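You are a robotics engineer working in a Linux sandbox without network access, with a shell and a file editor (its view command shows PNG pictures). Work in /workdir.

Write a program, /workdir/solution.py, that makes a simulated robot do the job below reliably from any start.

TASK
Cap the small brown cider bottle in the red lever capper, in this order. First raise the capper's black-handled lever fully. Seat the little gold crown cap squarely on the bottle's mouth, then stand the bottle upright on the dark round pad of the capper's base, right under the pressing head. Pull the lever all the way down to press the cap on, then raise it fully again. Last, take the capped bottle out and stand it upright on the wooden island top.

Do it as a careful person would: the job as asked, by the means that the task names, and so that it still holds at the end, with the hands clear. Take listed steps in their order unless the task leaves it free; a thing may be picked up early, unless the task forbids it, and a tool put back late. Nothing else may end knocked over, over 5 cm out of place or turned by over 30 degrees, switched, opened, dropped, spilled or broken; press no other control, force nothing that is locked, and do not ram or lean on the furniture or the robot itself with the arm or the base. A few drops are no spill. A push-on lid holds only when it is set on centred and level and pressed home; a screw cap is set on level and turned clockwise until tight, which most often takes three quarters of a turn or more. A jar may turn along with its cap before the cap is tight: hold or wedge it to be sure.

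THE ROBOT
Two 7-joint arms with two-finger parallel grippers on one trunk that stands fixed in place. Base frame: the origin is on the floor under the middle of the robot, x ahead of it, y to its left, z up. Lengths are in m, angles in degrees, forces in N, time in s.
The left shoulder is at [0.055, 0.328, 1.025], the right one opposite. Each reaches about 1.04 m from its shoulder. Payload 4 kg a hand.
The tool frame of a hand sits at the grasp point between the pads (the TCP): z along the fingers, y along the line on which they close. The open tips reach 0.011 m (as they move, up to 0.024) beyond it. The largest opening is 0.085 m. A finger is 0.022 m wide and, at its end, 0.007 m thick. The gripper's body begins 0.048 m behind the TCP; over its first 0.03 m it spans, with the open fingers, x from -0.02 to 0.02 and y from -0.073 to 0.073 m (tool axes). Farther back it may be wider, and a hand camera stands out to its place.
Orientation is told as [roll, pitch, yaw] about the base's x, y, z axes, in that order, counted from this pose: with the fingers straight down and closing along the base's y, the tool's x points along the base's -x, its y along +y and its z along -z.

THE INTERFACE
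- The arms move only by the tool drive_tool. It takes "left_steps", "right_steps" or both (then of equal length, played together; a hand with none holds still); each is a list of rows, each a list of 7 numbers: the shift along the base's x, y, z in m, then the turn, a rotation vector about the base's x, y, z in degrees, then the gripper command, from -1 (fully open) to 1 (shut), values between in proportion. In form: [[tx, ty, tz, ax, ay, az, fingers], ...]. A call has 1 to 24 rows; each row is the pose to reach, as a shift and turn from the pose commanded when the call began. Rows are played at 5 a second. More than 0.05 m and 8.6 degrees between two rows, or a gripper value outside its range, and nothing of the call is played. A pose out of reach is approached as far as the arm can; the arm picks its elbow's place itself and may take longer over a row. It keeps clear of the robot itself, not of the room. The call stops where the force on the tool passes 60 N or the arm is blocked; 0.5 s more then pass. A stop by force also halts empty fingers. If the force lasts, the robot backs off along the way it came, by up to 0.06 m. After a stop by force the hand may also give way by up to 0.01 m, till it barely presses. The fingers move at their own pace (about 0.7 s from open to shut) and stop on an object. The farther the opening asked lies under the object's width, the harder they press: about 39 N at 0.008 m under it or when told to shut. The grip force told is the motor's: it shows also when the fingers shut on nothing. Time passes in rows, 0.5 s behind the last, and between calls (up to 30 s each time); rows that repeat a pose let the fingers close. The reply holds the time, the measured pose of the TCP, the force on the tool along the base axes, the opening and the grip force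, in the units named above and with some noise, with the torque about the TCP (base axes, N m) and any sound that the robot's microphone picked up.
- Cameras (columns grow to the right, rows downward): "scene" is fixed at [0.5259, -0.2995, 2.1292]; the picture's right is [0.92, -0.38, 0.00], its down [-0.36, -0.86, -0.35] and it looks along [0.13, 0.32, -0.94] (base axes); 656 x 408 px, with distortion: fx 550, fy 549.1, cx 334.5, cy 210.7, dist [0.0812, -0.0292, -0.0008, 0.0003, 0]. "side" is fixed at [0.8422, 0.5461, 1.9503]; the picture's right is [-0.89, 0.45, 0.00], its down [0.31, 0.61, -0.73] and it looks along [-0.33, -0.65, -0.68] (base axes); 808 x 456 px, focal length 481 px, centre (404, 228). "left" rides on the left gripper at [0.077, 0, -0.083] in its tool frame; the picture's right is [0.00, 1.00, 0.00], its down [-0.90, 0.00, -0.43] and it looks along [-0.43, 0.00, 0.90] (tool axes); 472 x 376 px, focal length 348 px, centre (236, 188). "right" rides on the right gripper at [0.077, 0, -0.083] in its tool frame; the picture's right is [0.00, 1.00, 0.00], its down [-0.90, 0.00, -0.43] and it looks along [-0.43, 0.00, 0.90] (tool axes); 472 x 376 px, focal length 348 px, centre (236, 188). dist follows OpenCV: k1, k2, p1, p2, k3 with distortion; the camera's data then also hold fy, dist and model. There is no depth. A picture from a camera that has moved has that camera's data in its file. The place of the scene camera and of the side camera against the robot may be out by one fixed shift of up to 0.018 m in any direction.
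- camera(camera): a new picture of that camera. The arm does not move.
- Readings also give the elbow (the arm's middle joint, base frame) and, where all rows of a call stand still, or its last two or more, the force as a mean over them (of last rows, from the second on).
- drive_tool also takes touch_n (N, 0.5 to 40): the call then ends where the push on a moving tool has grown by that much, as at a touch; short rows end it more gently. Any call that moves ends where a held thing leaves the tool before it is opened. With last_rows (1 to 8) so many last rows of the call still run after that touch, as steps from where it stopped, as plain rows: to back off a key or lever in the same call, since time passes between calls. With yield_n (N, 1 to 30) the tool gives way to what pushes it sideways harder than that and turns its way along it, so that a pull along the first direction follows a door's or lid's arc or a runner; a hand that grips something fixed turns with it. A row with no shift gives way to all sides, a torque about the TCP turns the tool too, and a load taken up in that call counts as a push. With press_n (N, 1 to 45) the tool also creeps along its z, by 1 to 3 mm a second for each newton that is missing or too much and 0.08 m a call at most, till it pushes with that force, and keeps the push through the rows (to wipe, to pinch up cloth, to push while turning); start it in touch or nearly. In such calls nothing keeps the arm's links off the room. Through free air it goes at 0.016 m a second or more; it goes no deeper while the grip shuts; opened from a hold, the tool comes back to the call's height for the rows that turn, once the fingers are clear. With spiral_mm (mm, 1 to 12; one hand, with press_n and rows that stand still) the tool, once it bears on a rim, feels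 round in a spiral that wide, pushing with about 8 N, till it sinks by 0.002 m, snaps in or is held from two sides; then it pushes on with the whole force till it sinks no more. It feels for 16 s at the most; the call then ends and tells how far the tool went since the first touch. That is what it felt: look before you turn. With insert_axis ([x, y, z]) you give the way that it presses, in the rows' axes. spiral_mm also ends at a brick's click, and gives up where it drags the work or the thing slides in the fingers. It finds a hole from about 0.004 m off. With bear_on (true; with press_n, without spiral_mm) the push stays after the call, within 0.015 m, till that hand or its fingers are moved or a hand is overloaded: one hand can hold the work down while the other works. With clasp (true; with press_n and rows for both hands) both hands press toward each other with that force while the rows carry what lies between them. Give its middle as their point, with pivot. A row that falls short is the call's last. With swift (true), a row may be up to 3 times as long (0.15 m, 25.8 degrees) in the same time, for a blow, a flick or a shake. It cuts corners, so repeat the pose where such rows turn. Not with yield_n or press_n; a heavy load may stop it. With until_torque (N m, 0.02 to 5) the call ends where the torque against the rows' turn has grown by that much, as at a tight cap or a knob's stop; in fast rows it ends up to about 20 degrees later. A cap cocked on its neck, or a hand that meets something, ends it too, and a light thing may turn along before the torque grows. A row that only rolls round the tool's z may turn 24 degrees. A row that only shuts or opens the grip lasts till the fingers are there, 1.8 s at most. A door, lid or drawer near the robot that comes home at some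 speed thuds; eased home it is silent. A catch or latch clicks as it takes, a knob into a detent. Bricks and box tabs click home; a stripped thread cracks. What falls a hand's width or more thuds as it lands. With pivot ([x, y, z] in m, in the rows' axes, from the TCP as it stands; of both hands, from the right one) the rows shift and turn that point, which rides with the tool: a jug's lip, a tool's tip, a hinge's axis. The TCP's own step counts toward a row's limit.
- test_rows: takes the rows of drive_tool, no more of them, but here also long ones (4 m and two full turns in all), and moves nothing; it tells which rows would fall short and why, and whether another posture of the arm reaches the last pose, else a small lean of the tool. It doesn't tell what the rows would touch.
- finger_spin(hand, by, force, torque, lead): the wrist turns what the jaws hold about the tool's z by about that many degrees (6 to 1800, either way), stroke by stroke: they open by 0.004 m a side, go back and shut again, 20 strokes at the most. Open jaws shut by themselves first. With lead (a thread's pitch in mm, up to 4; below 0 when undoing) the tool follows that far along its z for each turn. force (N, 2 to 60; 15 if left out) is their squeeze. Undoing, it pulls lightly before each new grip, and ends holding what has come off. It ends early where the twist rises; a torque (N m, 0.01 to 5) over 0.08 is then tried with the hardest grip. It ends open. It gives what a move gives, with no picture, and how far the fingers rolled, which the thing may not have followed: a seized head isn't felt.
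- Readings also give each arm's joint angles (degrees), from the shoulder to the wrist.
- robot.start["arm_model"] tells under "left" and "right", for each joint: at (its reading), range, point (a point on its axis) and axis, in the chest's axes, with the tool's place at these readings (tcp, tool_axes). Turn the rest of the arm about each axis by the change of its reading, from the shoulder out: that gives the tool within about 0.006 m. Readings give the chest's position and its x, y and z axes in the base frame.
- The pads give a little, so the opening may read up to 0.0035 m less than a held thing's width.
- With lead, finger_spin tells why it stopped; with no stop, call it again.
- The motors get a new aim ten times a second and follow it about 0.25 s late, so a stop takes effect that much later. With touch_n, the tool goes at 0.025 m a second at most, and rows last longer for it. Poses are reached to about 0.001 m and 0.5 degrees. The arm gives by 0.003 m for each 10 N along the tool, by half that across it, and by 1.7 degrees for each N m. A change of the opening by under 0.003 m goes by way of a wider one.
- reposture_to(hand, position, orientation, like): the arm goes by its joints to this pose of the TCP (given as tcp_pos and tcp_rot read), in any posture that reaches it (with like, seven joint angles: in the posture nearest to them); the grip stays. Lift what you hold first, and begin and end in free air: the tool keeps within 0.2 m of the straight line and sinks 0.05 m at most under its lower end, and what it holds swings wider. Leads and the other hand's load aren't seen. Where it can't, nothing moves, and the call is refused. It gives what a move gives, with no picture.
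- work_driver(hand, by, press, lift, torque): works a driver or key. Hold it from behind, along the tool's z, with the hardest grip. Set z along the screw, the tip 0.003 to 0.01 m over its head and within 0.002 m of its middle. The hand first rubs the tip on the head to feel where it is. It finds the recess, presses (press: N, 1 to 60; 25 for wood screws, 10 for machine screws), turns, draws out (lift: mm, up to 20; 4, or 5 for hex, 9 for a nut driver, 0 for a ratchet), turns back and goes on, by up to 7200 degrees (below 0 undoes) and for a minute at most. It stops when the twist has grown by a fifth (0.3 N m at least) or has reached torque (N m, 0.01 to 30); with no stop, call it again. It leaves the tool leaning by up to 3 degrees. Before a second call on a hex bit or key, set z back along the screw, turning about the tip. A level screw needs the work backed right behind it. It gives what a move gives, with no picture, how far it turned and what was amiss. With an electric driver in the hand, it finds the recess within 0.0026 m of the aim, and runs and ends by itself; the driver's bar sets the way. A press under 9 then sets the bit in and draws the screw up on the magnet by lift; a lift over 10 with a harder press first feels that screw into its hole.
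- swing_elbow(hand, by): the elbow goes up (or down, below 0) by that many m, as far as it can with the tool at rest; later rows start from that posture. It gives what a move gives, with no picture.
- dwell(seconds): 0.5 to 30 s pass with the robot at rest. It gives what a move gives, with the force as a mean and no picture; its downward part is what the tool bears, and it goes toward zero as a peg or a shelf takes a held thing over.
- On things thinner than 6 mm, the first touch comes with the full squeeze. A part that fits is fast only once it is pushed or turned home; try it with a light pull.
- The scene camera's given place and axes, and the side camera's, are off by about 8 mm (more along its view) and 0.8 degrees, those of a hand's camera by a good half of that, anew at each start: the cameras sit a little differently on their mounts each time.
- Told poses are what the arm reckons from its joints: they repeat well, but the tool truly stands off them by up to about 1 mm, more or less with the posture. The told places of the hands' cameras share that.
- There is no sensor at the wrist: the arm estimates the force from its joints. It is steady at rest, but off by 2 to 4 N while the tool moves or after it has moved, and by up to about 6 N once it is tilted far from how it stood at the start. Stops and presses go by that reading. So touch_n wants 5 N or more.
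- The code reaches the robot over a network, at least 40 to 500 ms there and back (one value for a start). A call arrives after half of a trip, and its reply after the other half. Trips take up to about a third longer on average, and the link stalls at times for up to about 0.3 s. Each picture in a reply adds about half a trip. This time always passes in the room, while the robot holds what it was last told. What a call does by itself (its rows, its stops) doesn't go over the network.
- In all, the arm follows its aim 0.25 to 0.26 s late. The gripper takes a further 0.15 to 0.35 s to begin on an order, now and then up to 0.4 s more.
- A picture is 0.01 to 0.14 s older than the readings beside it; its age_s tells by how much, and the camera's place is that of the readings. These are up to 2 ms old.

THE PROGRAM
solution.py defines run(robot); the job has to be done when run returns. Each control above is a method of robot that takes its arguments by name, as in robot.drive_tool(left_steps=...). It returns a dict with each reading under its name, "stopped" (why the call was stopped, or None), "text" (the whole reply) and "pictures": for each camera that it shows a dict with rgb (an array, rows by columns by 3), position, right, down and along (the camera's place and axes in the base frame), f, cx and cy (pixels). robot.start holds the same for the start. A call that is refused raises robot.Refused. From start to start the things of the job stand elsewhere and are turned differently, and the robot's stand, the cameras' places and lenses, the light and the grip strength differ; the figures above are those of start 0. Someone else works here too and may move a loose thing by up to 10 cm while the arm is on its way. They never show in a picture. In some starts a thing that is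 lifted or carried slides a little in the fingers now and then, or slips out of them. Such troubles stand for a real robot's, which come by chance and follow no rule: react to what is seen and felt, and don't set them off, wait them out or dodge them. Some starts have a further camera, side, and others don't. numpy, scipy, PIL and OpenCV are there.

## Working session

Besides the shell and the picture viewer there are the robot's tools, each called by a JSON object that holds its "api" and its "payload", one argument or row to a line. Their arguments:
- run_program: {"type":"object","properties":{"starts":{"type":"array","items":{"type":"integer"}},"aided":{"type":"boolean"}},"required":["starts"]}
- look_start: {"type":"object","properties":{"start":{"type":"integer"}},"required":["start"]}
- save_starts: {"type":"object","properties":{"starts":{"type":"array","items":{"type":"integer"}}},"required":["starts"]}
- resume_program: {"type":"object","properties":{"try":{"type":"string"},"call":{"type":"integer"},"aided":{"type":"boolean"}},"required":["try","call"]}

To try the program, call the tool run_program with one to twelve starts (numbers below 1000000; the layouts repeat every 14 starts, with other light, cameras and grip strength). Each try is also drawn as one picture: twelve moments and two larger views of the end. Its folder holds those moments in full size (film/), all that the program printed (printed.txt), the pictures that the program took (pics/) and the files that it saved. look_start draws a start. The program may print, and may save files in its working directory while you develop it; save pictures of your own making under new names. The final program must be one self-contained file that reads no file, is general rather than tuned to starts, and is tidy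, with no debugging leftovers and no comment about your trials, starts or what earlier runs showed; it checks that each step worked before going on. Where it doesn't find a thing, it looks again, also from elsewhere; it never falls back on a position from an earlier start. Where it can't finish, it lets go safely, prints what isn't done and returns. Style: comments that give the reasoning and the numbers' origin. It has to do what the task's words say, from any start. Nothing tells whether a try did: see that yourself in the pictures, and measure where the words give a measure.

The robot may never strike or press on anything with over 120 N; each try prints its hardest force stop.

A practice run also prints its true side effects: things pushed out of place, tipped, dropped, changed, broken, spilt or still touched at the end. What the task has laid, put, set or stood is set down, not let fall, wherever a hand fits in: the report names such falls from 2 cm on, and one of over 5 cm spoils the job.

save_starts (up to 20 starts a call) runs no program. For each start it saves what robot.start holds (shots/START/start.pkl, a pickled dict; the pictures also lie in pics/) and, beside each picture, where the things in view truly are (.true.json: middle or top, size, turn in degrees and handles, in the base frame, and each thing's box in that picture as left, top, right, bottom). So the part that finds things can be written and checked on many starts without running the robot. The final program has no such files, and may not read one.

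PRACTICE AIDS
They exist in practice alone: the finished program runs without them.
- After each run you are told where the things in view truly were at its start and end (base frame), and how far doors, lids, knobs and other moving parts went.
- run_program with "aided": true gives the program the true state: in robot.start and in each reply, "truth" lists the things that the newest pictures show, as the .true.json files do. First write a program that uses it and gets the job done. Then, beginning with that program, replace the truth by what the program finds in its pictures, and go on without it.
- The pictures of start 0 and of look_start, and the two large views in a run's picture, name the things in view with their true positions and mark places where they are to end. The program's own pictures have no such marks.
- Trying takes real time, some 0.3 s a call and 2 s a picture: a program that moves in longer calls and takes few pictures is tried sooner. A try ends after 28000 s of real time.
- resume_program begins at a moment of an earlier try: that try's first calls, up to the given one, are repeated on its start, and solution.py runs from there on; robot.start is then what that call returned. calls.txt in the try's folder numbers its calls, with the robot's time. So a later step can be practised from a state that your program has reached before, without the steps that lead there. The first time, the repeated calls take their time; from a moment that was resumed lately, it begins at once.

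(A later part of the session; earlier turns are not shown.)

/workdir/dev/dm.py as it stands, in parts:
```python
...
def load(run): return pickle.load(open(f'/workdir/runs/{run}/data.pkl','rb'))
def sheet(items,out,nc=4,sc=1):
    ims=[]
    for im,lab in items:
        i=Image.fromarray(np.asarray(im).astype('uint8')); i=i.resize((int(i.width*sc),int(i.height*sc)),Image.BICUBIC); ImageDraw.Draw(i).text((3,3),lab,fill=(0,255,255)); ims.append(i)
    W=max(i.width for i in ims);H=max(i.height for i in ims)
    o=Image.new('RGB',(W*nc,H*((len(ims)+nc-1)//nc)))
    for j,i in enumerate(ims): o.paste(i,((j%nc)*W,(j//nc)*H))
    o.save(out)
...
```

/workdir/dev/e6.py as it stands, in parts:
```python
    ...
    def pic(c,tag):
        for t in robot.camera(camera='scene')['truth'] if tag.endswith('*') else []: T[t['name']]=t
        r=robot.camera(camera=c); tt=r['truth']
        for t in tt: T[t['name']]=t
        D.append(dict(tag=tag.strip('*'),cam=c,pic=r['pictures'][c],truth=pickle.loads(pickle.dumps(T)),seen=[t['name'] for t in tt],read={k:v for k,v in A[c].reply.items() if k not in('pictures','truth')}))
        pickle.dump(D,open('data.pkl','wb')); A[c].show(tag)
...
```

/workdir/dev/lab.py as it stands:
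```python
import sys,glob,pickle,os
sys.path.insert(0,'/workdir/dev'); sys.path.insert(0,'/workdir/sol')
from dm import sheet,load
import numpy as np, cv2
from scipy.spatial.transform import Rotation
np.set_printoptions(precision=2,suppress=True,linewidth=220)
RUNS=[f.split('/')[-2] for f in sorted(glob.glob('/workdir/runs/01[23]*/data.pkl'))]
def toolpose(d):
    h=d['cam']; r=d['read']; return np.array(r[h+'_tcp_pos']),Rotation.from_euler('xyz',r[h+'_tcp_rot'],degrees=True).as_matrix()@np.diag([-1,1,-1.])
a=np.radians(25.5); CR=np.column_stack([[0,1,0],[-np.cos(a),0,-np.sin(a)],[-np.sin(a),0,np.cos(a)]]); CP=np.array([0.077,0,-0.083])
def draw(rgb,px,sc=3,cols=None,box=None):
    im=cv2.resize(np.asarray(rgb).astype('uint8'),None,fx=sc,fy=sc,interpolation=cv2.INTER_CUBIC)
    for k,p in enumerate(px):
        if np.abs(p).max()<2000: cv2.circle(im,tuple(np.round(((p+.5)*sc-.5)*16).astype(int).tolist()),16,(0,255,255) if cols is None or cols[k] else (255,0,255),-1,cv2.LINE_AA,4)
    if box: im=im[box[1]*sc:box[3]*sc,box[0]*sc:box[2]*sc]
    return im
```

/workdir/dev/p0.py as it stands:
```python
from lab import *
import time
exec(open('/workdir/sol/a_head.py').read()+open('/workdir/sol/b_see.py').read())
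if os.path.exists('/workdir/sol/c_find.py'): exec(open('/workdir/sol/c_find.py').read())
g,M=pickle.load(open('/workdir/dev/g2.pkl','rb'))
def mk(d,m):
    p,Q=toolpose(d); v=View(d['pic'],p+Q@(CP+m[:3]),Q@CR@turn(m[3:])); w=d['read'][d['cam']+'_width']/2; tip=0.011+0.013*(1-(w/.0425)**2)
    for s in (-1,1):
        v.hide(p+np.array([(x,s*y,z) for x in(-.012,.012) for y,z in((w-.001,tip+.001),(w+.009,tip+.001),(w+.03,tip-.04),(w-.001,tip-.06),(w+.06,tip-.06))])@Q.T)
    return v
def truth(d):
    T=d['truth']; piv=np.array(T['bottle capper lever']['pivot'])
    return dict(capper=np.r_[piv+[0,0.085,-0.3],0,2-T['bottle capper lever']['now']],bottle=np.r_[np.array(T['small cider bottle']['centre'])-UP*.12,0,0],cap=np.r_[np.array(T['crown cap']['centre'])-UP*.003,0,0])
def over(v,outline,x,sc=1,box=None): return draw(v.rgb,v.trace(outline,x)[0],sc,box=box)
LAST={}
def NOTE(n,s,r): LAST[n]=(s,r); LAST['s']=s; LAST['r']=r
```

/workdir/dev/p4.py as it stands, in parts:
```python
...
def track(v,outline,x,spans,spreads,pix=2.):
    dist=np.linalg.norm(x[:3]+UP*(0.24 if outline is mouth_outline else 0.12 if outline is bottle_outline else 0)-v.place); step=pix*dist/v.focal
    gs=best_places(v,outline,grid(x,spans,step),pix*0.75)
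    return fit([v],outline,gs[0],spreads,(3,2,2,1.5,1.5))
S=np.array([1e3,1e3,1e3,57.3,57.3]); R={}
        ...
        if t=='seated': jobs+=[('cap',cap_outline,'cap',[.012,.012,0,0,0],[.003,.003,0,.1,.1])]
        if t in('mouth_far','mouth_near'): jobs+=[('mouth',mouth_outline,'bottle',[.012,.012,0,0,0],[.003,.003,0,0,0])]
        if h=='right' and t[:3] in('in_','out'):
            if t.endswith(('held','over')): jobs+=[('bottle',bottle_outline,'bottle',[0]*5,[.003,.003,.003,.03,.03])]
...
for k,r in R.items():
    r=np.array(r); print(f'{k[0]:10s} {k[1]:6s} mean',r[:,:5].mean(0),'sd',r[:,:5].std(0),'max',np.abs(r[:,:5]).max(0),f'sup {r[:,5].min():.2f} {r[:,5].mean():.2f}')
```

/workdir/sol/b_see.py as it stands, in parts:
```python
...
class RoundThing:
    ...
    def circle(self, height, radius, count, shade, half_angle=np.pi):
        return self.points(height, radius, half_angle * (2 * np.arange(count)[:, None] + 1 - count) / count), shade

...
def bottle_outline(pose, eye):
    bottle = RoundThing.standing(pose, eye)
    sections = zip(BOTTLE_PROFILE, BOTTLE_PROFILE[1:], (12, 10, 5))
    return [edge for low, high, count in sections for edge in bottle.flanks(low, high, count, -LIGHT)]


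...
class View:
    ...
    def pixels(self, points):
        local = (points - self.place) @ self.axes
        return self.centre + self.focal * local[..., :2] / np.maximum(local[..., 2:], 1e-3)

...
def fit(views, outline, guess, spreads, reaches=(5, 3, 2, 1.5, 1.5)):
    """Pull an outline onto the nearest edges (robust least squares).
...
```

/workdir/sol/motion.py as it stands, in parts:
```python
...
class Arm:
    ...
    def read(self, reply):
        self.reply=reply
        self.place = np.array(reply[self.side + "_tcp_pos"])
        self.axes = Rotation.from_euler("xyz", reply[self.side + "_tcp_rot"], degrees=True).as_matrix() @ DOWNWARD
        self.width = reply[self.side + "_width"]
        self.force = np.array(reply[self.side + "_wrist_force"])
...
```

```bash
cd /workdir && sed -i 's/^BOTTLE_RADIUS = .*/BOTTLE_RADIUS = 0.0307/; s/^BOTTLE_PROFILE = .*/BOTTLE_PROFILE = [(0.040, BOTTLE_RADIUS), (0.129, BOTTLE_RADIUS), (0.1904, 0.0135), (0.228, 0.0118)]/' sol/a_head.py && sed -i 's/(12, 10, 5))/(10, 12, 6))/' sol/b_see.py && cd dev && python - <<'E'
s=open('p4.py').read()
s=s.replace("return fit([v],outline,gs[0],spreads,(3,2,2,1.5,1.5))","return fit([v],outline,gs[0],spreads,(10,7,5,3,3,2,2,1.5) if outline is bottle_outline else (3,2,2,1.5,1.5))")
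s=s.replace("    r=np.array(r); print","    r=np.array(r)\n    if k[1] in sys.argv: print")
s=s.replace("[.003,.003,0,0,0])]\n            if t.end","[.005,.005,0,0,0])]\n            if t.end")
open('p4.py','w').write(s)
E
python p4.py bottle cap
```

```text
cap_far    cap    mean [ 0.3 -0.1 -0.9  1.1 -1.1] sd [0.4 0.8 0.7 0.7 0.8] max [1.6 1.4 2.4 2.1 2.1] sup 1.00 1.00
cap_near   cap    mean [ 0.1 -0.1 -0.7  0.9 -1.7] sd [0.4 0.7 0.8 1.2 0.7] max [1.  1.5 1.9 2.8 3.1] sup 0.83 0.94
cap_at     cap    mean [ 0.   0.   0.1 -0.5 -0.9] sd [0.4 0.8 0.9 0.6 0.8] max [1.1 1.7 1.9 2.  2.7] sup 0.88 0.93
cap_held   cap    mean [ 0.1  0.   0.3 -0.4 -1. ] sd [0.5 0.7 0.9 0.9 1.2] max [1.5 1.5 1.9 1.6 2.7] sup 0.80 0.90
mouth_near cap    mean [ 0.2  0.1  0.7 -0.8 -1.4] sd [0.5 0.7 0.9 0.9 1.3] max [0.9 1.5 2.6 2.7 3.3] sup 0.71 0.85
seat       cap    mean [ 0.3  0.1  0.7 -1.1 -1.9] sd [0.6 0.7 0.9 0.9 0.4] max [1.3 1.4 1.8 2.2 2.9] sup 0.69 0.86
seated     cap    mean [ 0.2  0.1  0.  -0.  -1.2] sd [0.5 0.8 0.  1.5 1. ] max [1.2 1.8 0.  3.7 2.8] sup 0.60 0.85
in_far     bottle mean [-0.7 -0.4  0.   0.   0. ] sd [0.7 0.6 0.  0.  0. ] max [1.7 1.5 0.  0.  0. ] sup 0.70 0.89
in_far     cap    mean [ 0.  -0.  -0.3 -0.3  0.5] sd [0.4 0.8 0.5 0.5 0.4] max [1.  1.5 1.2 1.5 1.5] sup 0.83 0.91
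in_near0   bottle mean [0.8 1.3 0.  0.  0. ] sd [0.8 1.  0.  0.  0. ] max [1.9 3.6 0.  0.  0. ] sup 0.77 0.90
in_near0   cap    mean [-0.6 -0.4  0.  -0.2 -0.1] sd [1.1 1.3 0.5 0.2 0.3] max [3.4 3.6 1.  0.6 1. ] sup 0.81 0.93
in_near1   bottle mean [1.  1.7 0.  0.  0. ] sd [0.9 1.7 0.  0.  0. ] max [2.4 5.9 0.  0.  0. ] sup 0.69 0.78
in_near2   bottle mean [0.6 1.3 0.  0.  0. ] sd [0.5 1.2 0.  0.  0. ] max [1.4 4.8 0.  0.  0. ] sup 0.62 0.73
in_near3   bottle mean [-0.4  0.2  0.   0.   0. ] sd [0.5 0.5 0.  0.  0. ] max [1.4 1.5 0.  0.  0. ] sup 0.47 0.65
in_held    bottle mean [-0.6 -0.7  0.6  0.3  0.5] sd [1.2 1.8 1.1 0.7 1. ] max [2.4 4.3 2.3 1.6 2.2] sup 0.52 0.78
in_over    bottle mean [-1.5  0.5  0.3  0.8 -0.1] sd [1.4 0.8 0.6 0.7 0.3] max [4.6 2.  1.1 2.2 0.6] sup 0.62 0.82
in_after   bottle mean [0.3 0.  0.  0.  0. ] sd [0.9 0.5 0.  0.  0. ] max [1.9 1.2 0.  0.  0. ] sup 0.89 0.95
in_after   cap    mean [ 0.6  0.1 -0.8 -0.5  0.1] sd [1.3 0.6 0.4 0.3 0.3] max [3.7 1.5 1.5 1.1 0.9] sup 0.81 0.89
in_after2  bottle mean [-1.1  0.3  0.   0.   0. ] sd [1.1 0.6 0.  0.  0. ] max [3. 2. 0. 0. 0.] sup 0.88 0.94
out_far    bottle mean [-0.6 -0.   0.   0.   0. ] sd [0.8 0.5 0.  0.  0. ] max [2.2 0.8 0.  0.  0. ] sup 0.86 0.94
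out_far    cap    mean [ 0.2  0.  -0.4 -0.6 -0.3] sd [0.7 0.5 0.5 0.2 0.3] max [1.4 1.  1.5 1.  0.9] sup 0.85 0.92
out_near0  bottle mean [ 0.6 -0.1  0.   0.   0. ] sd [0.9 0.6 0.  0.  0. ] max [1.8 1.3 0.  0.  0. ] sup 0.88 0.95
out_near0  cap    mean [ 0.3  0.1 -0.4 -0.6  0. ] sd [1.6 0.7 0.4 0.5 0.2] max [4.2 1.8 1.1 1.8 0.4] sup 0.77 0.88
out_near1  bottle mean [ 0.6 -0.2  0.   0.   0. ] sd [0.5 0.6 0.  0.  0. ] max [1.3 1.3 0.  0.  0. ] sup 0.69 0.89
out_near2  bottle mean [ 0.3 -0.   0.   0.   0. ] sd [0.5 0.7 0.  0.  0. ] max [1.2 1.6 0.  0.  0. ] sup 0.74 0.87
out_near3  bottle mean [-0.2  0.1  0.   0.   0. ] sd [0.3 0.6 0.  0.  0. ] max [0.7 1.5 0.  0.  0. ] sup 0.55 0.71
out_held   bottle mean [-1.7  0.3  0.4  0.8 -0.1] sd [1.4 1.  0.9 0.8 0.2] max [5.1 2.8 1.9 2.5 0.6] sup 0.64 0.80
out_over   bottle mean [-1.1 -0.6  0.2  0.3  0.3] sd [1.4 1.5 0.8 0.6 0.8] max [3.6 3.2 1.5 1.4 1.5] sup 0.31 0.75
out_after  bottle mean [0.7 0.9 0.  0.  0. ] sd [0.6 1.1 0.  0.  0. ] max [1.7 3.  0.  0.  0. ] sup 0.75 0.89
out_after  cap    mean [-1.2 -0.8 -0.2 -0.1 -0. ] sd [1.5 1.4 0.7 0.3 0.4] max [3.6 4.3 1.5 0.6 0.8] sup 0.83 0.92
out_after2 bottle mean [-0.5 -0.5  0.   0.   0. ] sd [0.7 0.6 0.  0.  0. ] max [1.8 1.9 0.  0.  0. ] sup 0.68 0.89
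```

```bash
cd /workdir/dev && cat > t.py <<'E'
from p0 import *
R={}
for run in RUNS:
    D=load(run); base={}
    for d in D:
        h=d['cam']; p,Q=toolpose(d); pic=d['pic']; A=np.column_stack([pic['right'],pic['down'],pic['along']]); c=np.array(pic['position'])
        off=Q.T@(c-p)-CP; rot=Rotation.from_matrix(CR.T@Q.T@A).as_rotvec(degrees=True)
        R.setdefault(d['tag']+' '+h[0],[]).append(np.r_[off*1e3,rot])
for k in ('start l','start r','survey l','survey r','lever_pre r','cap_far l','cap_near l','cap_at l','mouth_far l','mouth_near l','pad r','in_near0 r','in_near3 r','in_over r'): print(k,np.mean(R[k],0),np.std(R[k],0))
print({k:v for k,v in d['pic'].items() if k!='rgb'})
E
python t.py
```

```text
start l [ 0.03 -0.09  0.47  0.01 -0.01 -0.04] [0.41 0.46 0.16 0.07 0.07 0.09]
start r [ 0.03 -0.32 -1.33  0.02  0.   -0.03] [0.72 0.77 0.28 0.06 0.07 0.08]
survey l [-0.64  0.04  0.25  0.03 -0.01 -0.07] [0.3  0.66 0.4  0.07 0.07 0.07]
survey r [ 0.94  0.24 -0.68  0.03  0.02 -0.04] [0.3  0.85 0.52 0.12 0.11 0.1 ]
lever_pre r [-0.03  1.43 -0.41  0.05 -0.06  0.01] [0.74 0.23 0.68 0.08 0.1  0.07]
cap_far l [-0.71  0.02  0.57  0.03  0.01 -0.03] [0.35 0.53 0.26 0.09 0.05 0.07]
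cap_near l [-0.51  0.08  0.48  0.01 -0.   -0.04] [0.44 0.54 0.28 0.07 0.05 0.09]
cap_at l [-0.32  0.11  0.11  0.06  0.02 -0.03] [0.44 0.67 0.34 0.07 0.07 0.08]
mouth_far l [-0.34  0.12  0.54  0.   -0.04 -0.05] [0.39 0.54 0.35 0.09 0.06 0.08]
mouth_near l [-0.58  0.22  0.42  0.01  0.   -0.01] [0.35 0.39 0.18 0.07 0.06 0.07]
pad r [ 0.86  0.38 -0.61  0.03 -0.   -0.05] [0.31 0.88 0.7  0.07 0.06 0.08]
in_near0 r [ 1.04  0.09 -0.62 -0.01 -0.01 -0.03] [0.21 0.95 0.66 0.06 0.07 0.07]
in_near3 r [ 1.14  0.15 -0.54 -0.   -0.01 -0.03] [0.25 0.83 0.65 0.05 0.07 0.08]
in_over r [ 1.12  0.22 -0.49  0.03 -0.01 -0.02] [0.28 0.9  0.66 0.09 0.09 0.09]
{'position': array([0.45, 0.47, 1.49]), 'right': array([-0.64, -0.76, -0.  ]), 'down': array([-0.67,  0.56, -0.49]), 'along': array([ 0.38, -0.31, -0.87]), 'f': 347.5, 'cx': 236.0, 'cy': 188.0, 'age_s': 0.028}
```

```bash
cd /workdir/dev && cat > t.py <<'E'
from p0 import *
R={}
for run in RUNS:
    D=load(run)
    for d in D:
        h=d['cam']; t=d['tag']; p,Q=toolpose(d); pic=d['pic']; dc=np.array(pic['position'])-p-Q@CP; T=truth(d); v=mk(d,M[run,h])
        if t in('cap_near','cap_at'): r,s=fit([v],cap_outline,T['cap'],[.003,.003,.003,0,0]); e=r-T['cap']
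        elif t=='mouth_near': r,s=fit([v],mouth_outline,T['bottle'],[.003,.003,0.003,0,0]); e=r-T['bottle']
        elif t=='pad': r,s=fit([v],plate_outline,T['capper'],[.003,.003,.003,1,0]); e=r-T['capper']
        elif t=='out_near3': r,s=fit([v],bottle_outline,T['bottle'],[.003,.003,0.003,0,0]); e=r-T['bottle']
        else: continue
        R.setdefault(t,[]).append(np.r_[e[:3],e[:3]+dc]*1e3)
for k in R: print(k,np.mean(R[k],0),np.std(R[k],0))
E
python t.py
```

```text
cap_near [ 0.11 -0.08 -0.68 -0.14 -0.06 -1.33] [0.36 0.7  0.73 0.51 1.01 0.81]
cap_at [-0.02  0.05  0.05 -0.27  0.05 -0.19] [0.44 0.77 0.77 0.57 1.03 0.72]
mouth_near [ 0.04  0.24  0.78 -0.35  0.17  0.15] [0.32 0.71 0.95 0.51 0.91 0.82]
pad [ 0.84  0.01 -0.03  0.52 -0.31  0.97] [0.36 0.57 0.34 0.94 0.89 0.34]
out_near3 [-0.22  0.08 -0.61 -0.53 -0.19  0.66] [0.37 0.51 0.7  0.7  1.14 0.72]
```

```bash
cd /workdir/dev && python - <<'E'
from p0 import *
D=load('013_start143'); d=[d for d in D if d['tag']=='pressing'][0]
for n,t in d['truth'].items():
    if 'capper' in n or 'bottle' in n or 'cap' in n: print(t)
print(list(d['truth']))
print(d['read']['text'][:900])
E
cat ../runs/013_start143/log.txt | cut -c1-190 | sed -n '1,60p'
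```

```text
{'name': 'bottle capper lever', 'centre': [0.802, -0.03, 1.151], 'handles': [[0.802, 0.07, 1.156]], 'moves': 'turns', 'axis': [-1.0, 0.0, 0.0], 'pivot': [0.802, -0.195, 1.16], 'now': 2.8, 'shut_open': [-88.0, 10.0]}
{'name': 'crown cap', 'centre': [0.802, -0.109, 1.121], 'size': [0.031, 0.029, 0.006], 'yaw': 152.0, 'tilt': 3, 'foot_top_z': [1.117, 1.125]}
{'name': 'small cider bottle mouth', 'top': [0.802, -0.109, 1.12], 'size': [0.036, 0.036], 'yaw': 124.0}
{'name': 'small cider bottle', 'centre': [0.802, -0.109, 1.0], 'size': [0.062, 0.062, 0.24], 'yaw': 124.0, 'tilt': 0, 'foot_top_z': [0.88, 1.12]}
{'name': 'bottle capper bottle stand', 'top': [0.802, -0.11, 0.88], 'size': [0.07, 0.07], 'yaw': -180.0}
{'name': 'bottle capper', 'centre': [0.802, -0.04, 1.017], 'size': [0.14, 0.38, 0.315], 'yaw': -180.0, 'tilt': 0, 'foot_top_z': [0.86, 1.175]}
['bottle capper lever', 'crown cap', 'small cider bottle mouth', 'small cider bottle', 'bottle capper bottle stand', 'bottling island', 'bottle capper', 'cider vat tap', 'tasting glass', 'bottling island middle top drawer', 'cider vat', 'bottling island middle middle drawer', 'bottling island right top drawer', 'cherry', 'cherry dish', 'bottling island left top drawer', 'cider vat lid', 'vat stand']
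t: 71.3
left_tcp_pos: [0.4702, 0.4499, 1.3805]
left_tcp_rot: [-0.3, 54.8, 139.9]
left_wrist_force: [-2.0, 4.1, -2.1]
left_torque: [-0.49, -0.35, -0.08]
left_width: 0.0853
left_gripper_force: 0.0
left_joint angles: [-39.5, 8.4, 17.2, 59.9, -60.8, 106.6, 74.6]
left_elbow: [0.1052, 0.375, 1.441]
right_tcp_pos: [0.5199, -0.4203, 1.36]
right_tcp_rot: [180.0, 74.8, -9.8]
right_wrist_force: [1.7, 2.1, 2.4]
right_torque: [-0.03, -0.45, -0.28]
right_width: 0.0853
right_gripper_force: 0.1
right_joint angles: [44.6, -22.5, 39.5, 134.7, -16.6, -47.5, 29.9]
right_elbow: [-0.0471, -0.4449, 1.415]
left joints allow a turn about the tool's z of: [100.0, -250.0]
chest position: [0.0, -0.0, 1.0247]
chest axes: [[1.0, 0.0001, -0.0001], [-0.0001, 1.0, 0.0], [0.0001, 0.0, 1.0]]
survey     r t9 [ 0.46  -0.27   1.309] F [-1.3  1.3  1.5] w 0.0853 J [20, -27, 14, 109, -12, 34, 20] E [-0.12 -0.4   1.4 ] err [ 0.2  0.  -0.6] 0.1
survey     l t18 [0.42 0.17 1.3 ] F [-3.1  3.7 -1.8] w 0.0853 J [15, -19, -9, 93, 3, 58, -7] E [-0.07  0.37  1.42] err [ 0.  -0.1 -0.3] 0.2
survey [([0.802, -0.033, 1.13], 10.0), ([0.619, 0.015, 0.863], 0), ([0.578, 0.247, 0.98], 0)] 0.0853 0.0853
RU         r t20 [ 0.52  -0.27   1.421] F [0.3 1.3 1.5] w 0.0853 J [56, -24, 38, 128, -1, -39, 17] E [-0.03 -0.47  1.41] err [-0.1  0.3  0.7] 0.2
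lever_pre  r t24 [0.722 0.01  1.127] F [-1.1  1.4  1.5] w 0.0853 J [64, 46, 59, 108, 14, -54, 45] E [ 0.2  -0.06  1.31] err [-0.1 -0.1 -0.1] 0.2
top        r t33 [ 0.799 -0.197  1.409] F [1.8 3.6 1.9] w 0.0288 J [41, 32, 38, 86, -24, -49, -4] E [ 0.23 -0.19  1.38] err [0.  0.3 0.3] 0.2
lever_top  r t37 [ 0.714 -0.19   1.363] F [2.4 2.8 2.5] w 0.0853 J [50, 26, 39, 106, -24, -63, -2] E [ 0.19 -0.19  1.4 ] err [-0.2 -0.4 -0.3] 0.2
park       r t39 [ 0.52 -0.42  1.36] F [1.8 1.8 2.3] w 0.0853 J [45, -23, 40, 135, -17, -47, 30] E [-0.05 -0.45  1.42] err [-0.3  0.  -0.1] 0.4
survey*    l t18 [0.42 0.17 1.3 ] F [-3.1  3.7 -1.8] w 0.0853 J [15, -19, -9, 93, 3, 58, -7] E [-0.07  0.37  1.42] err [ 0.  -0.1 -0.3] 0.2
cap_far    l t44 [0.589 0.027 1.026] F [-3.5  1.8  0.1] w 0.04 J [22, 27, -16, 82, 17, 49, -24] E [0.24 0.26 1.4 ] err [0.  0.5 0.7] 0.3
cap_near   l t46 [0.588 0.026 0.926] F [-2.5  1.7 -0.3] w 0.04 J [24, 32, -12, 92, 22, 33, -29] E [0.27 0.24 1.38] err [-0.  -0.   0.7] 0.4
table      l t49 [0.616 0.017 0.885] F [-2.1  3.   1.3] w 0.04 J [25, 39, -10, 89, 23, 30, -29] E [0.3  0.22 1.35] err [-0.4  0.9  3.1] 0.2
cap_at     l t50 [0.615 0.017 0.886] F [-0.6  3.  -2. ] w 0.04 J [25, 39, -10, 89, 23, 30, -29] E [0.3  0.22 1.35] err [-0.8  1.2 -0.3] 0.2
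cap_held   l t54 [0.616 0.016 0.916] F [-2.9  2.1  1.1] w 0.0308 J [24, 36, -12, 87, 21, 34, -28] E [0.29 0.23 1.36] err [ 0.1 -0.   0.5] 0.2
mouth_far  l t58 [0.542 0.261 1.186] F [-1.2  0.9 -2.7] w 0.0308 J [-9, 7, -15, 79, -5, 70, 16] E [0.11 0.34 1.44] err [-0.1  0.5  0.1] 0.1
mouth_near l t59 [0.542 0.26  1.146] F [-1.5  2.2  0.6] w 0.0308 J [-9, 7, -15, 86, -5, 63, 16] E [0.11 0.34 1.44] err [0.2 0.1 0.3] 0.1
carried [([0.802, -0.188, 1.325], -88.0), ([0.546, 0.258, 1.123], 0), ([0.578, 0.247, 0.98], 0)] 0.0308 0.0853
seat       l t64 [0.574 0.249 1.126] F [-2.3  2.7  2.3] w 0.0308 J [-7, 12, -15, 84, -3, 60, 14] E [0.14 0.35 1.44] err [ 0.1 -0.1  2.4] 0.2
seated     l t68 [0.541 0.262 1.15 ] F [-1.4  3.   0.7] w 0.0504 J [-10, 7, -15, 86, -5, 63, 17] E [0.1  0.34 1.44] err [-0.1  0.5 -0.4] 0.2
seated [([0.802, -0.188, 1.325], -88.0), ([0.577, 0.247, 1.103], 0), ([0.578, 0.247, 0.98], 0)] 0.0504 0.0853
park       l t71 [0.47 0.45 1.38] F [-2.   4.1 -2.1] w 0.0853 J [-40, 8, 17, 60, -61, 107, 75] E [0.11 0.38 1.44] err [ 0.2 -0.1  0.5] 0.3
pad        r t76 [ 0.694 -0.091  1.04 ] F [0.  0.6 1.1] w 0.0853 J [47, 32, 12, 100, -86, -38, 53] E [ 0.22 -0.17  1.38] err [ 0.2  0.3 -0.3] 0.1
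in_far     r t81 [0.471 0.129 1.2  ] F [-2.1  1.6 -0.1] w 0.0853 J [36, 9, -14, 120, -5, -31, 6] E [ 0.12 -0.3   1.44] err [ 0.5 -0.   0.4] 0.1
in_near0   r t85 [0.498 0.158 1.065] F [-0.5  1.6  1.4] w 0.0853 J [39, 31, -13, 123, -4, -56, 8] E [ 0.23 -0.2   1.39] err [ 0.8 -0.2  0.1] 0.1
in_near1   r t87 [0.517 0.18  0.96 ] F [-0.9  1.3  1.2] w 0.0853 J [40, 48, -11, 120, -1, -69, 9] E [ 0.3  -0.13  1.31] err [-0.1 -0.   0. ] 0.1
in_near2   r t88 [0.54  0.204 0.96 ] F [-1.   1.4  0.3] w 0.0853 J [41, 50, -11, 113, -1, -64, 9] E [ 0.31 -0.13  1.3 ] err [ 0.6  0.2 -0.2] 0.1
in_near3   r t90 [0.575 0.244 0.96 ] F [-1.1  2.2  0.1] w 0.0853 J [41, 52, -11, 103, -2, -57, 9] E [ 0.31 -0.12  1.28] err [-0.4  0.3 -0.5] 0.1
in_held    r t92 [0.576 0.244 0.96 ] F [1.  0.2 0.7] w 0.0601 J [41, 52, -11, 103, -2, -56, 9] E [ 0.31 -0.12  1.28] err [ 0.2 -0.4  0.1] 0.2
in_over    r t104 [ 0.798 -0.109  0.996] F [ 0.2  0.9 -3. ] w 0.0601 J [34, 51, 4, 92, -54, -54, 27] E [ 0.33 -0.15  1.29] err [-0.3  0.3  0.5] 0.3
in_over    l t71 [0.47 0.45 1.38] F [-2.   4.1 -2.1] w 0.0853 J [-40, 8, 17, 60, -61, 107, 75] E [0.11 0.38 1.44] err [ 0.2 -0.1  0.5] 0.3
in over [([0.802, -0.188, 1.325], -88.0), ([0.803, -0.108, 1.138], 0), ([0.802, -0.109, 1.015], 0)] 0.0853 0.0601
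down       r t107 [ 0.798 -0.109  0.98 ] F [0.5 1.4 3.2] w 0.0601 J [34, 53, 4, 92, -53, -56, 25] E [ 0.34 -0.14  1.28] err [-0.3  0.   3.3] 0.2
in_after   r t114 [ 0.684 -0.089  1.085] F [1.  0.9 2.7] w 0.0853 J [44, 34, 2, 106, -64, -59, 34] E [ 0.23 -0.17  1.37] err [ 0.2 -0.  -0.1] 0.2
in_after2  r t115 [ 0.644 -0.082  1.2  ] F [1.3 0.8 3.1] w 0.0853 J [48, 21, 1, 103, -78, -57, 55] E [ 0.17 -0.22  1.42] err [-0.1 -0.1 -0.3] 0.2
in done [([0.802, -0.188, 1.325], -88.0), ([0.802, -0.108, 1.123], 0), ([0.802, -0.109, 1.0], 0)] 0.0853 0.0853
lever_top  r t117 [ 0.714 -0.19   1.363] F [0.  1.8 2.3] w 0.0853 J [29, 23, 10, 106, -24, -68, 10] E [ 0.2  -0.26  1.41] err [ 0.6  0.4 -0.6] 0.5
press      r t130 [0.8   0.052 1.151] F [ 5.1  4.6 24.8] w 0.0321 J [44, 44, 30, 88, 9, -41, 65] E [ 0.27 -0.13  1.33] err [ 1.1  0.8 28.2] 2.4
pressing   l t71 [0.47 0.45 1.38] F [-2.   4.1 -2.1] w 0.0853 J [-40, 8, 17, 60, -61, 107, 75] E [0.11 0.38 1.44] err [ 0.2 -0.1  0.5] 0.3
press [([0.802, -0.03, 1.151], 2.8), ([0.802, -0.109, 1.121], 3), ([0.802, -0.109, 1.0], 0)] 0.0853 0.0321
top        r t136 [ 0.8   -0.197  1.409] F [2.3 5.3 2.9] w 0.0293 J [24, 29, 10, 86, -23, -54, 11] E [ 0.25 -0.25  1.39] err [0.2 0.2 0.3] 0.5
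lever_top2 r t139 [ 0.714 -0.191  1.364] F [2.  0.9 2.4] w 0.0853 J [28, 23, 8, 106, -24, -69, 11] E [ 0.21 -0.26  1.41] err [-0.  -0.5  0.4] 0.1
out_far    r t142 [ 0.645 -0.083  1.201] F [ 0.8 -0.2  1.8] w 0.0853 J [47, 21, 1, 103, -77, -58, 55] E [ 0.17 -0.22  1.42] err [ 0.8 -1.2  0.6] 0.2
out_near0  r t145 [ 0.684 -0.088  1.085] F [1.  0.4 2.7] w 0.0853 J [44, 34, 3, 106, -64, -60, 34] E [ 0.24 -0.17  1.37] err [-0.1 -0.3  0.4] 0.2
out_near1  r t147 [ 0.713 -0.093  0.98 ] F [ 0.5 -0.3  3.5] w 0.0853 J [42, 48, 4, 105, -56, -64, 20] E [ 0.3  -0.12  1.3 ] err [0.  0.4 0.2] 0.2
out_near2  r t149 [ 0.745 -0.1    0.98 ] F [0.9 1.  2.1] w 0.0853 J [40, 50, 5, 101, -55, -60, 22] E [ 0.31 -0.13  1.3 ] err [ 0.3 -0.8  0. ] 0.2
out_near3  r t150 [ 0.798 -0.109  0.98 ] F [0.2 0.4 3.3] w 0.0853 J [35, 53, 5, 92, -53, -55, 25] E [ 0.34 -0.14  1.28] err [ 0.3 -0.6 -0.2] 0.2
out_held   r t153 [ 0.798 -0.109  0.98 ] F [0.6 1.  3.1] w 0.0596 J [35, 53, 5, 92, -53, -55, 25] E [ 0.34 -0.14  1.28] err [-0.1 -0.5  0.3] 0.1
out_over   r t162 [0.576 0.243 0.994] F [-0.6  2.3 -4.7] w 0.0596 J [42, 48, -10, 103, -2, -52, 8] E [ 0.3  -0.13  1.31] err [ 0.2 -0.6 -0.6] 0.1
out_over   l t71 [0.47 0.45 1.38] F [-2.   4.1 -2.1] w 0.0853 J [-40, 8, 17, 60, -61, 107, 75] E [0.11 0.38 1.44] err [ 0.2 -0.1  0.5] 0.3
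out over [([0.802, -0.188, 1.325], -88.0), ([0.578, 0.248, 1.137], 0), ([0.578, 0.247, 1.014], 0)] 0.0853 0.0596
down       r t166 [0.576 0.244 0.96 ] F [0.2 2.  0.8] w 0.0596 J [42, 52, -9, 103, -1, -57, 8] E [ 0.31 -0.11  1.28] err [0.5 0.2 3.2] 0.2
out_after  r t172 [0.497 0.158 1.065] F [-0.9  2.4  0.1] w 0.0853 J [40, 31, -12, 124, -4, -56, 8] E [ 0.23 -0.2   1.39] err [-0.1 -0.6  0. ] 0.1
out_after2 r t174 [0.47  0.128 1.2  ] F [ 0.5  2.8 -0.4] w 0.0853 J [37, 9, -13, 120, -5, -31, 6] E [ 0.12 -0.29  1.44] err [-0.3 -0.7  0.3] 0.2
park       r t178 [ 0.52  -0.42   1.359] F [1.4 1.7 3.6] w 0.0853 J [16, -16, 22, 134, -5, -44, 11] E [-0.05 -0.37  1.43] err [ 0.5  0.4 -0.8] 0.3
end        l t71 [0.47 0.45 1.38] F [-2.   4.1 -2.1] w 0.0853 J [-40, 8, 17, 60, -61, 107, 75] E [0.11 0.38 1.44] err [ 0.2 -0.1  0.5] 0.3
```

```bash
cd /workdir/dev && cat > t.py <<'E'
from p0 import *
B=[(0,0,z,.045) for z in (-.30,-.25,-.20,-.15,-.11)]+[(0,y,-.063,.027) for y in(-.046,0,.046)]+[(0,y,z,.013) for y in(-.046,.046) for z in(-.025,0)]+[(.077,y,-.095,.02) for y in(-.03,0,.03)]
it=[]
for run in RUNS[5:7]:
  D=load(run)
  for tag in('out_over','in_over'):
    dl=[d for d in D if d['cam']=='left' and d['tag']==tag][0]; dr=[d for d in D if d['cam']=='right' and d['tag']==tag][0]; v=mk(dl,M[run,'left']); p,Q=toolpose(dr)
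    im=cv2.resize(v.rgb.astype('uint8'),None,fx=3,fy=3,interpolation=cv2.INTER_CUBIC)
    for b in B:
        c=p+Q@b[:3]; px=(v.pixels(c)+.5)*3; cv2.circle(im,tuple(px.astype(int).tolist()),int(3*v.focal*b[3]/((c-v.place)@v.axes[:,2])),(0,255,255),1)
    it.append((im[600:1100,700:] if tag=='out_over' else im[:500,700:],tag))
sheet(it,'/tmp/s1.png',2)
E
python t.py
```

```text
(no output)
```

View /tmp/s1.png

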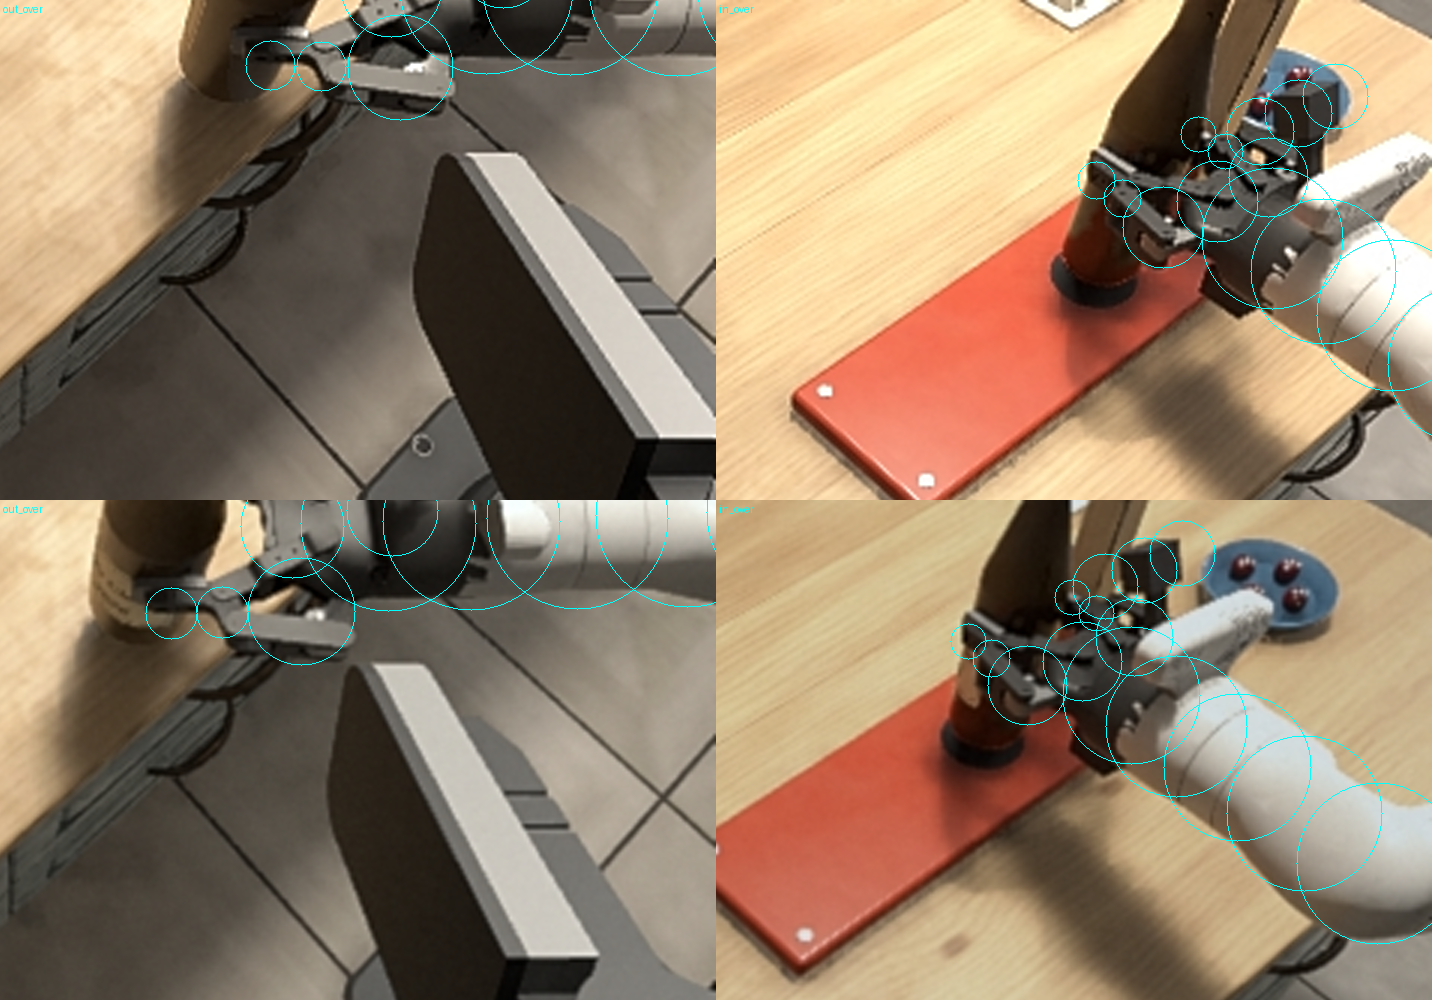

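```bash
cd /workdir && grep -l test_rows dev/*.py; grep -rh -i -A6 "test" runs/00[2-9]*/printed.txt | cut -c1-400 | head -30; cat dev/kin.py; grep -h "STOP" runs/0*/printed.txt | sort | uniq -c | cut -c1-300
```

```text
import numpy as np, pickle
from scipy.spatial.transform import Rotation as Rot
from scipy.optimize import least_squares
AM=pickle.load(open('/workdir/shots/0/start.pkl','rb'))['arm_model']
CH=np.array([0,0,1.025])
def fk(h,q,pts=False):
    m=AM[h]; R=np.eye(3); t=np.zeros(3); P=[]
    for a,p,q0,qi in zip(m['axis'],m['point'],m['at'],q):
        a=np.array(a);p=np.array(p); P.append(R@p+t+CH)
        Ri=Rot.from_rotvec(a/np.linalg.norm(a)*np.radians(qi-q0)).as_matrix()
        t=R@(p-Ri@p)+t; R=R@Ri
    out=(R@np.array(m['tcp'])+t+CH,R@np.array(m['tool_axes']).T)
    return out+(np.array(P),) if pts else out
def ik(h,p,Q,like):
    lo,hi=np.array(AM[h]['range']).T
    def f(q):
        a,B=fk(h,q)
        return np.r_[(a-p)*1000,Rot.from_matrix(B@Q.T).as_rotvec()*300,(q-like)*0.01]
    s=least_squares(f,np.clip(like,lo+1,hi-1),bounds=(lo,hi))
    return s.x,np.linalg.norm(s.fun[:6])
def tool(az,dip,roll=0):
    a,d=np.radians([az,dip]); z=np.array([np.cos(a)*np.cos(d),np.sin(a)*np.cos(d),-np.sin(d)])
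    x=np.array([np.cos(a)*np.sin(d),np.sin(a)*np.sin(d),np.cos(d)])
    return np.column_stack([x,np.cross(z,x),z])@Rot.from_euler('z',roll,degrees=True).as_matrix()
if __name__=='__main__':
    np.set_printoptions(precision=3,suppress=True,linewidth=200)
    for h in ('left','right'):
        print(h,fk(h,[0,0,0,90,0,90,0]))
    like=np.array([0,10,0,100,0,30,0.])
    for h,p,Q in [('left',[.6,-.05,.88],tool(-30,55)),('left',[.6,.2,1.12],tool(-10,55)),('left',[.58,.25,.98],tool(-10,15)),('left',[.50,.25,.98],tool(-10,15)),('left',[.77,-.11,1.0],tool(-40,15)),('left',[.73,-.22,1.0],tool(-40,15)),('left',[.86,-.06,1.0],tool(-40,15)),('left',[.818,-.16,1.0],tool(-40,15)),
      ('right',[.77,.07,1.12],tool(0,0,90)),('right',[.77,.07,1.12],tool(0,0,-90)),('right',[.77,-.2,1.42],tool(0,0,0)),('right',[.68,-.2,1.42],tool(0,0,0)),('right',[.58,-.2,1.42],tool(0,0,0)),('right',[.86,.12,1.12],tool(0,0,-90)),('right',[.58,.07,1.12],tool(0,0,-90))]:
        q,e=ik(h,np.array(p),Q,like); print(h,p,q.round(0),round(e,1),fk(h,q,True)[2][3])
      1 STOP stopped in row 10 (right hand): the force on the tool changed by as much as was asked; the commanded pose now lies on the row's line, as far along as the tool got
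      1 STOP stopped in row 11 (right hand): the force on the tool changed by as much as was asked; the commanded pose now lies on the row's line, as far along as the tool got
      2 STOP stopped in row 17 (right hand): the force on the tool changed by as much as was asked; the commanded pose now lies on the row's line, as far along as the tool got
      1 STOP stopped in row 3 (left hand): the held thing left the tool; the commanded pose is now the measured one
      1 STOP stopped in row 4 (right hand): the arm was blocked (hand on something outside); the commanded pose is now the measured one
      1 STOP stopped in row 8 (right hand): the force on the tool changed by as much as was asked; the commanded pose now lies on the row's line, as far along as the tool got
```

```bash
cd /workdir && f=$(grep -l "left the tool" runs/0*/printed.txt); echo $f; grep -B4 -A6 "left the tool" $f | cut -c1-260
```

```text
runs/004_start0/printed.txt
 t 52.8 right [0.5504, -0.2997, 1.2998] [-176.4, 61.7, 3.4] F [1.5, -1.3, -2.0] T [0.12, -0.04, 0.29] w 0.0847 0.0 J [-27.1, 16.6, -42.5, 141.8, -7.6, -95.0, 14.4] el [0.1601, -0.389, 1.4289] stop None
view t 59.2 left [0.568, -0.0143, 0.9248] [0.0, 25.0, 155.0] F [-0.4, -0.6, 0.3] T [0.18, 0.02, 0.08] w 0.0503 0.0 J [41.1, 32.2, 7.2, 91.9, 1.4, 31.5, -11.8] el [0.233, 0.186, 1.3811] stop None
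at cap t 62.0 left [0.5968, -0.0259, 0.8868] [0.0, 24.9, 155.0] F [0.0, -1.0, 0.3] T [0.06, -0.04, 0.25] w 0.0503 0.1 J [39.4, 38.5, 6.4, 88.0, 0.7, 29.1, -10.8] el [0.266, 0.1681, 1.3538] stop None
gripped t 64.3 left [0.5975, -0.0256, 0.8895] [0.0, 25.1, 155.0] F [0.9, 0.6, 3.1] T [0.03, 0.04, 0.08] w 0.0 29.1 J [39.4, 38.3, 6.5, 87.9, 0.8, 29.2, -10.8] el [0.265, 0.1681, 1.355] stop None
STOP stopped in row 3 (left hand): the held thing left the tool; the commanded pose is now the measured one
 t 65.8 left [0.5965, -0.0264, 0.8993] [0.0, 25.1, 155.0] F [0.6, -0.3, 0.0] T [-0.11, 0.08, 0.08] w 0.0 31.2 J [39.5, 37.5, 6.4, 87.3, 0.8, 30.7, -10.9] el [0.2611, 0.171, 1.3581] stop stopped in row 3 (left hand): the held thing left the tool; the commanded 
   TRUE bottle capper lever [0.77, -0.203, 1.324] -86.0 None None
   TRUE crown cap [0.6, -0.03, 0.863] None 0 [0.86, 0.866]
   TRUE small cider bottle [0.606, 0.166, 0.98] None 0 [0.86, 1.1]
 t 73.0 left [0.6051, 0.1666, 1.1296] [0.1, 25.0, 155.0] F [-0.1, 0.4, 1.5] T [-0.13, -0.03, 0.0] w 0.0 31.4 J [18.1, 17.3, 5.9, 75.7, -7.8, 62.8, 14.3] el [0.1809, 0.2958, 1.426] stop None
0.004 t 74.7 left [0.6038, 0.1669, 1.1255] [0.1, 25.0, 155.0] F [-0.2, 0.4, 0.4] T [0.01, -0.05, 0.05] w 0.0 31.1 J [18.1, 17.2, 5.9, 76.6, -7.8, 62.0, 14.4] el [0.181, 0.2959, 1.427] stop None
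0.002 t 76.1 left [0.6039, 0.1671, 1.124] [0.1, 25.0, 155.0] F [0.4, 0.3, 0.1] T [0.0, -0.02, 0.12] w 0.0 30.8 J [18.1, 17.2, 5.9, 76.8, -7.8, 61.7, 14.4] el [0.181, 0.2959, 1.426] stop None
```

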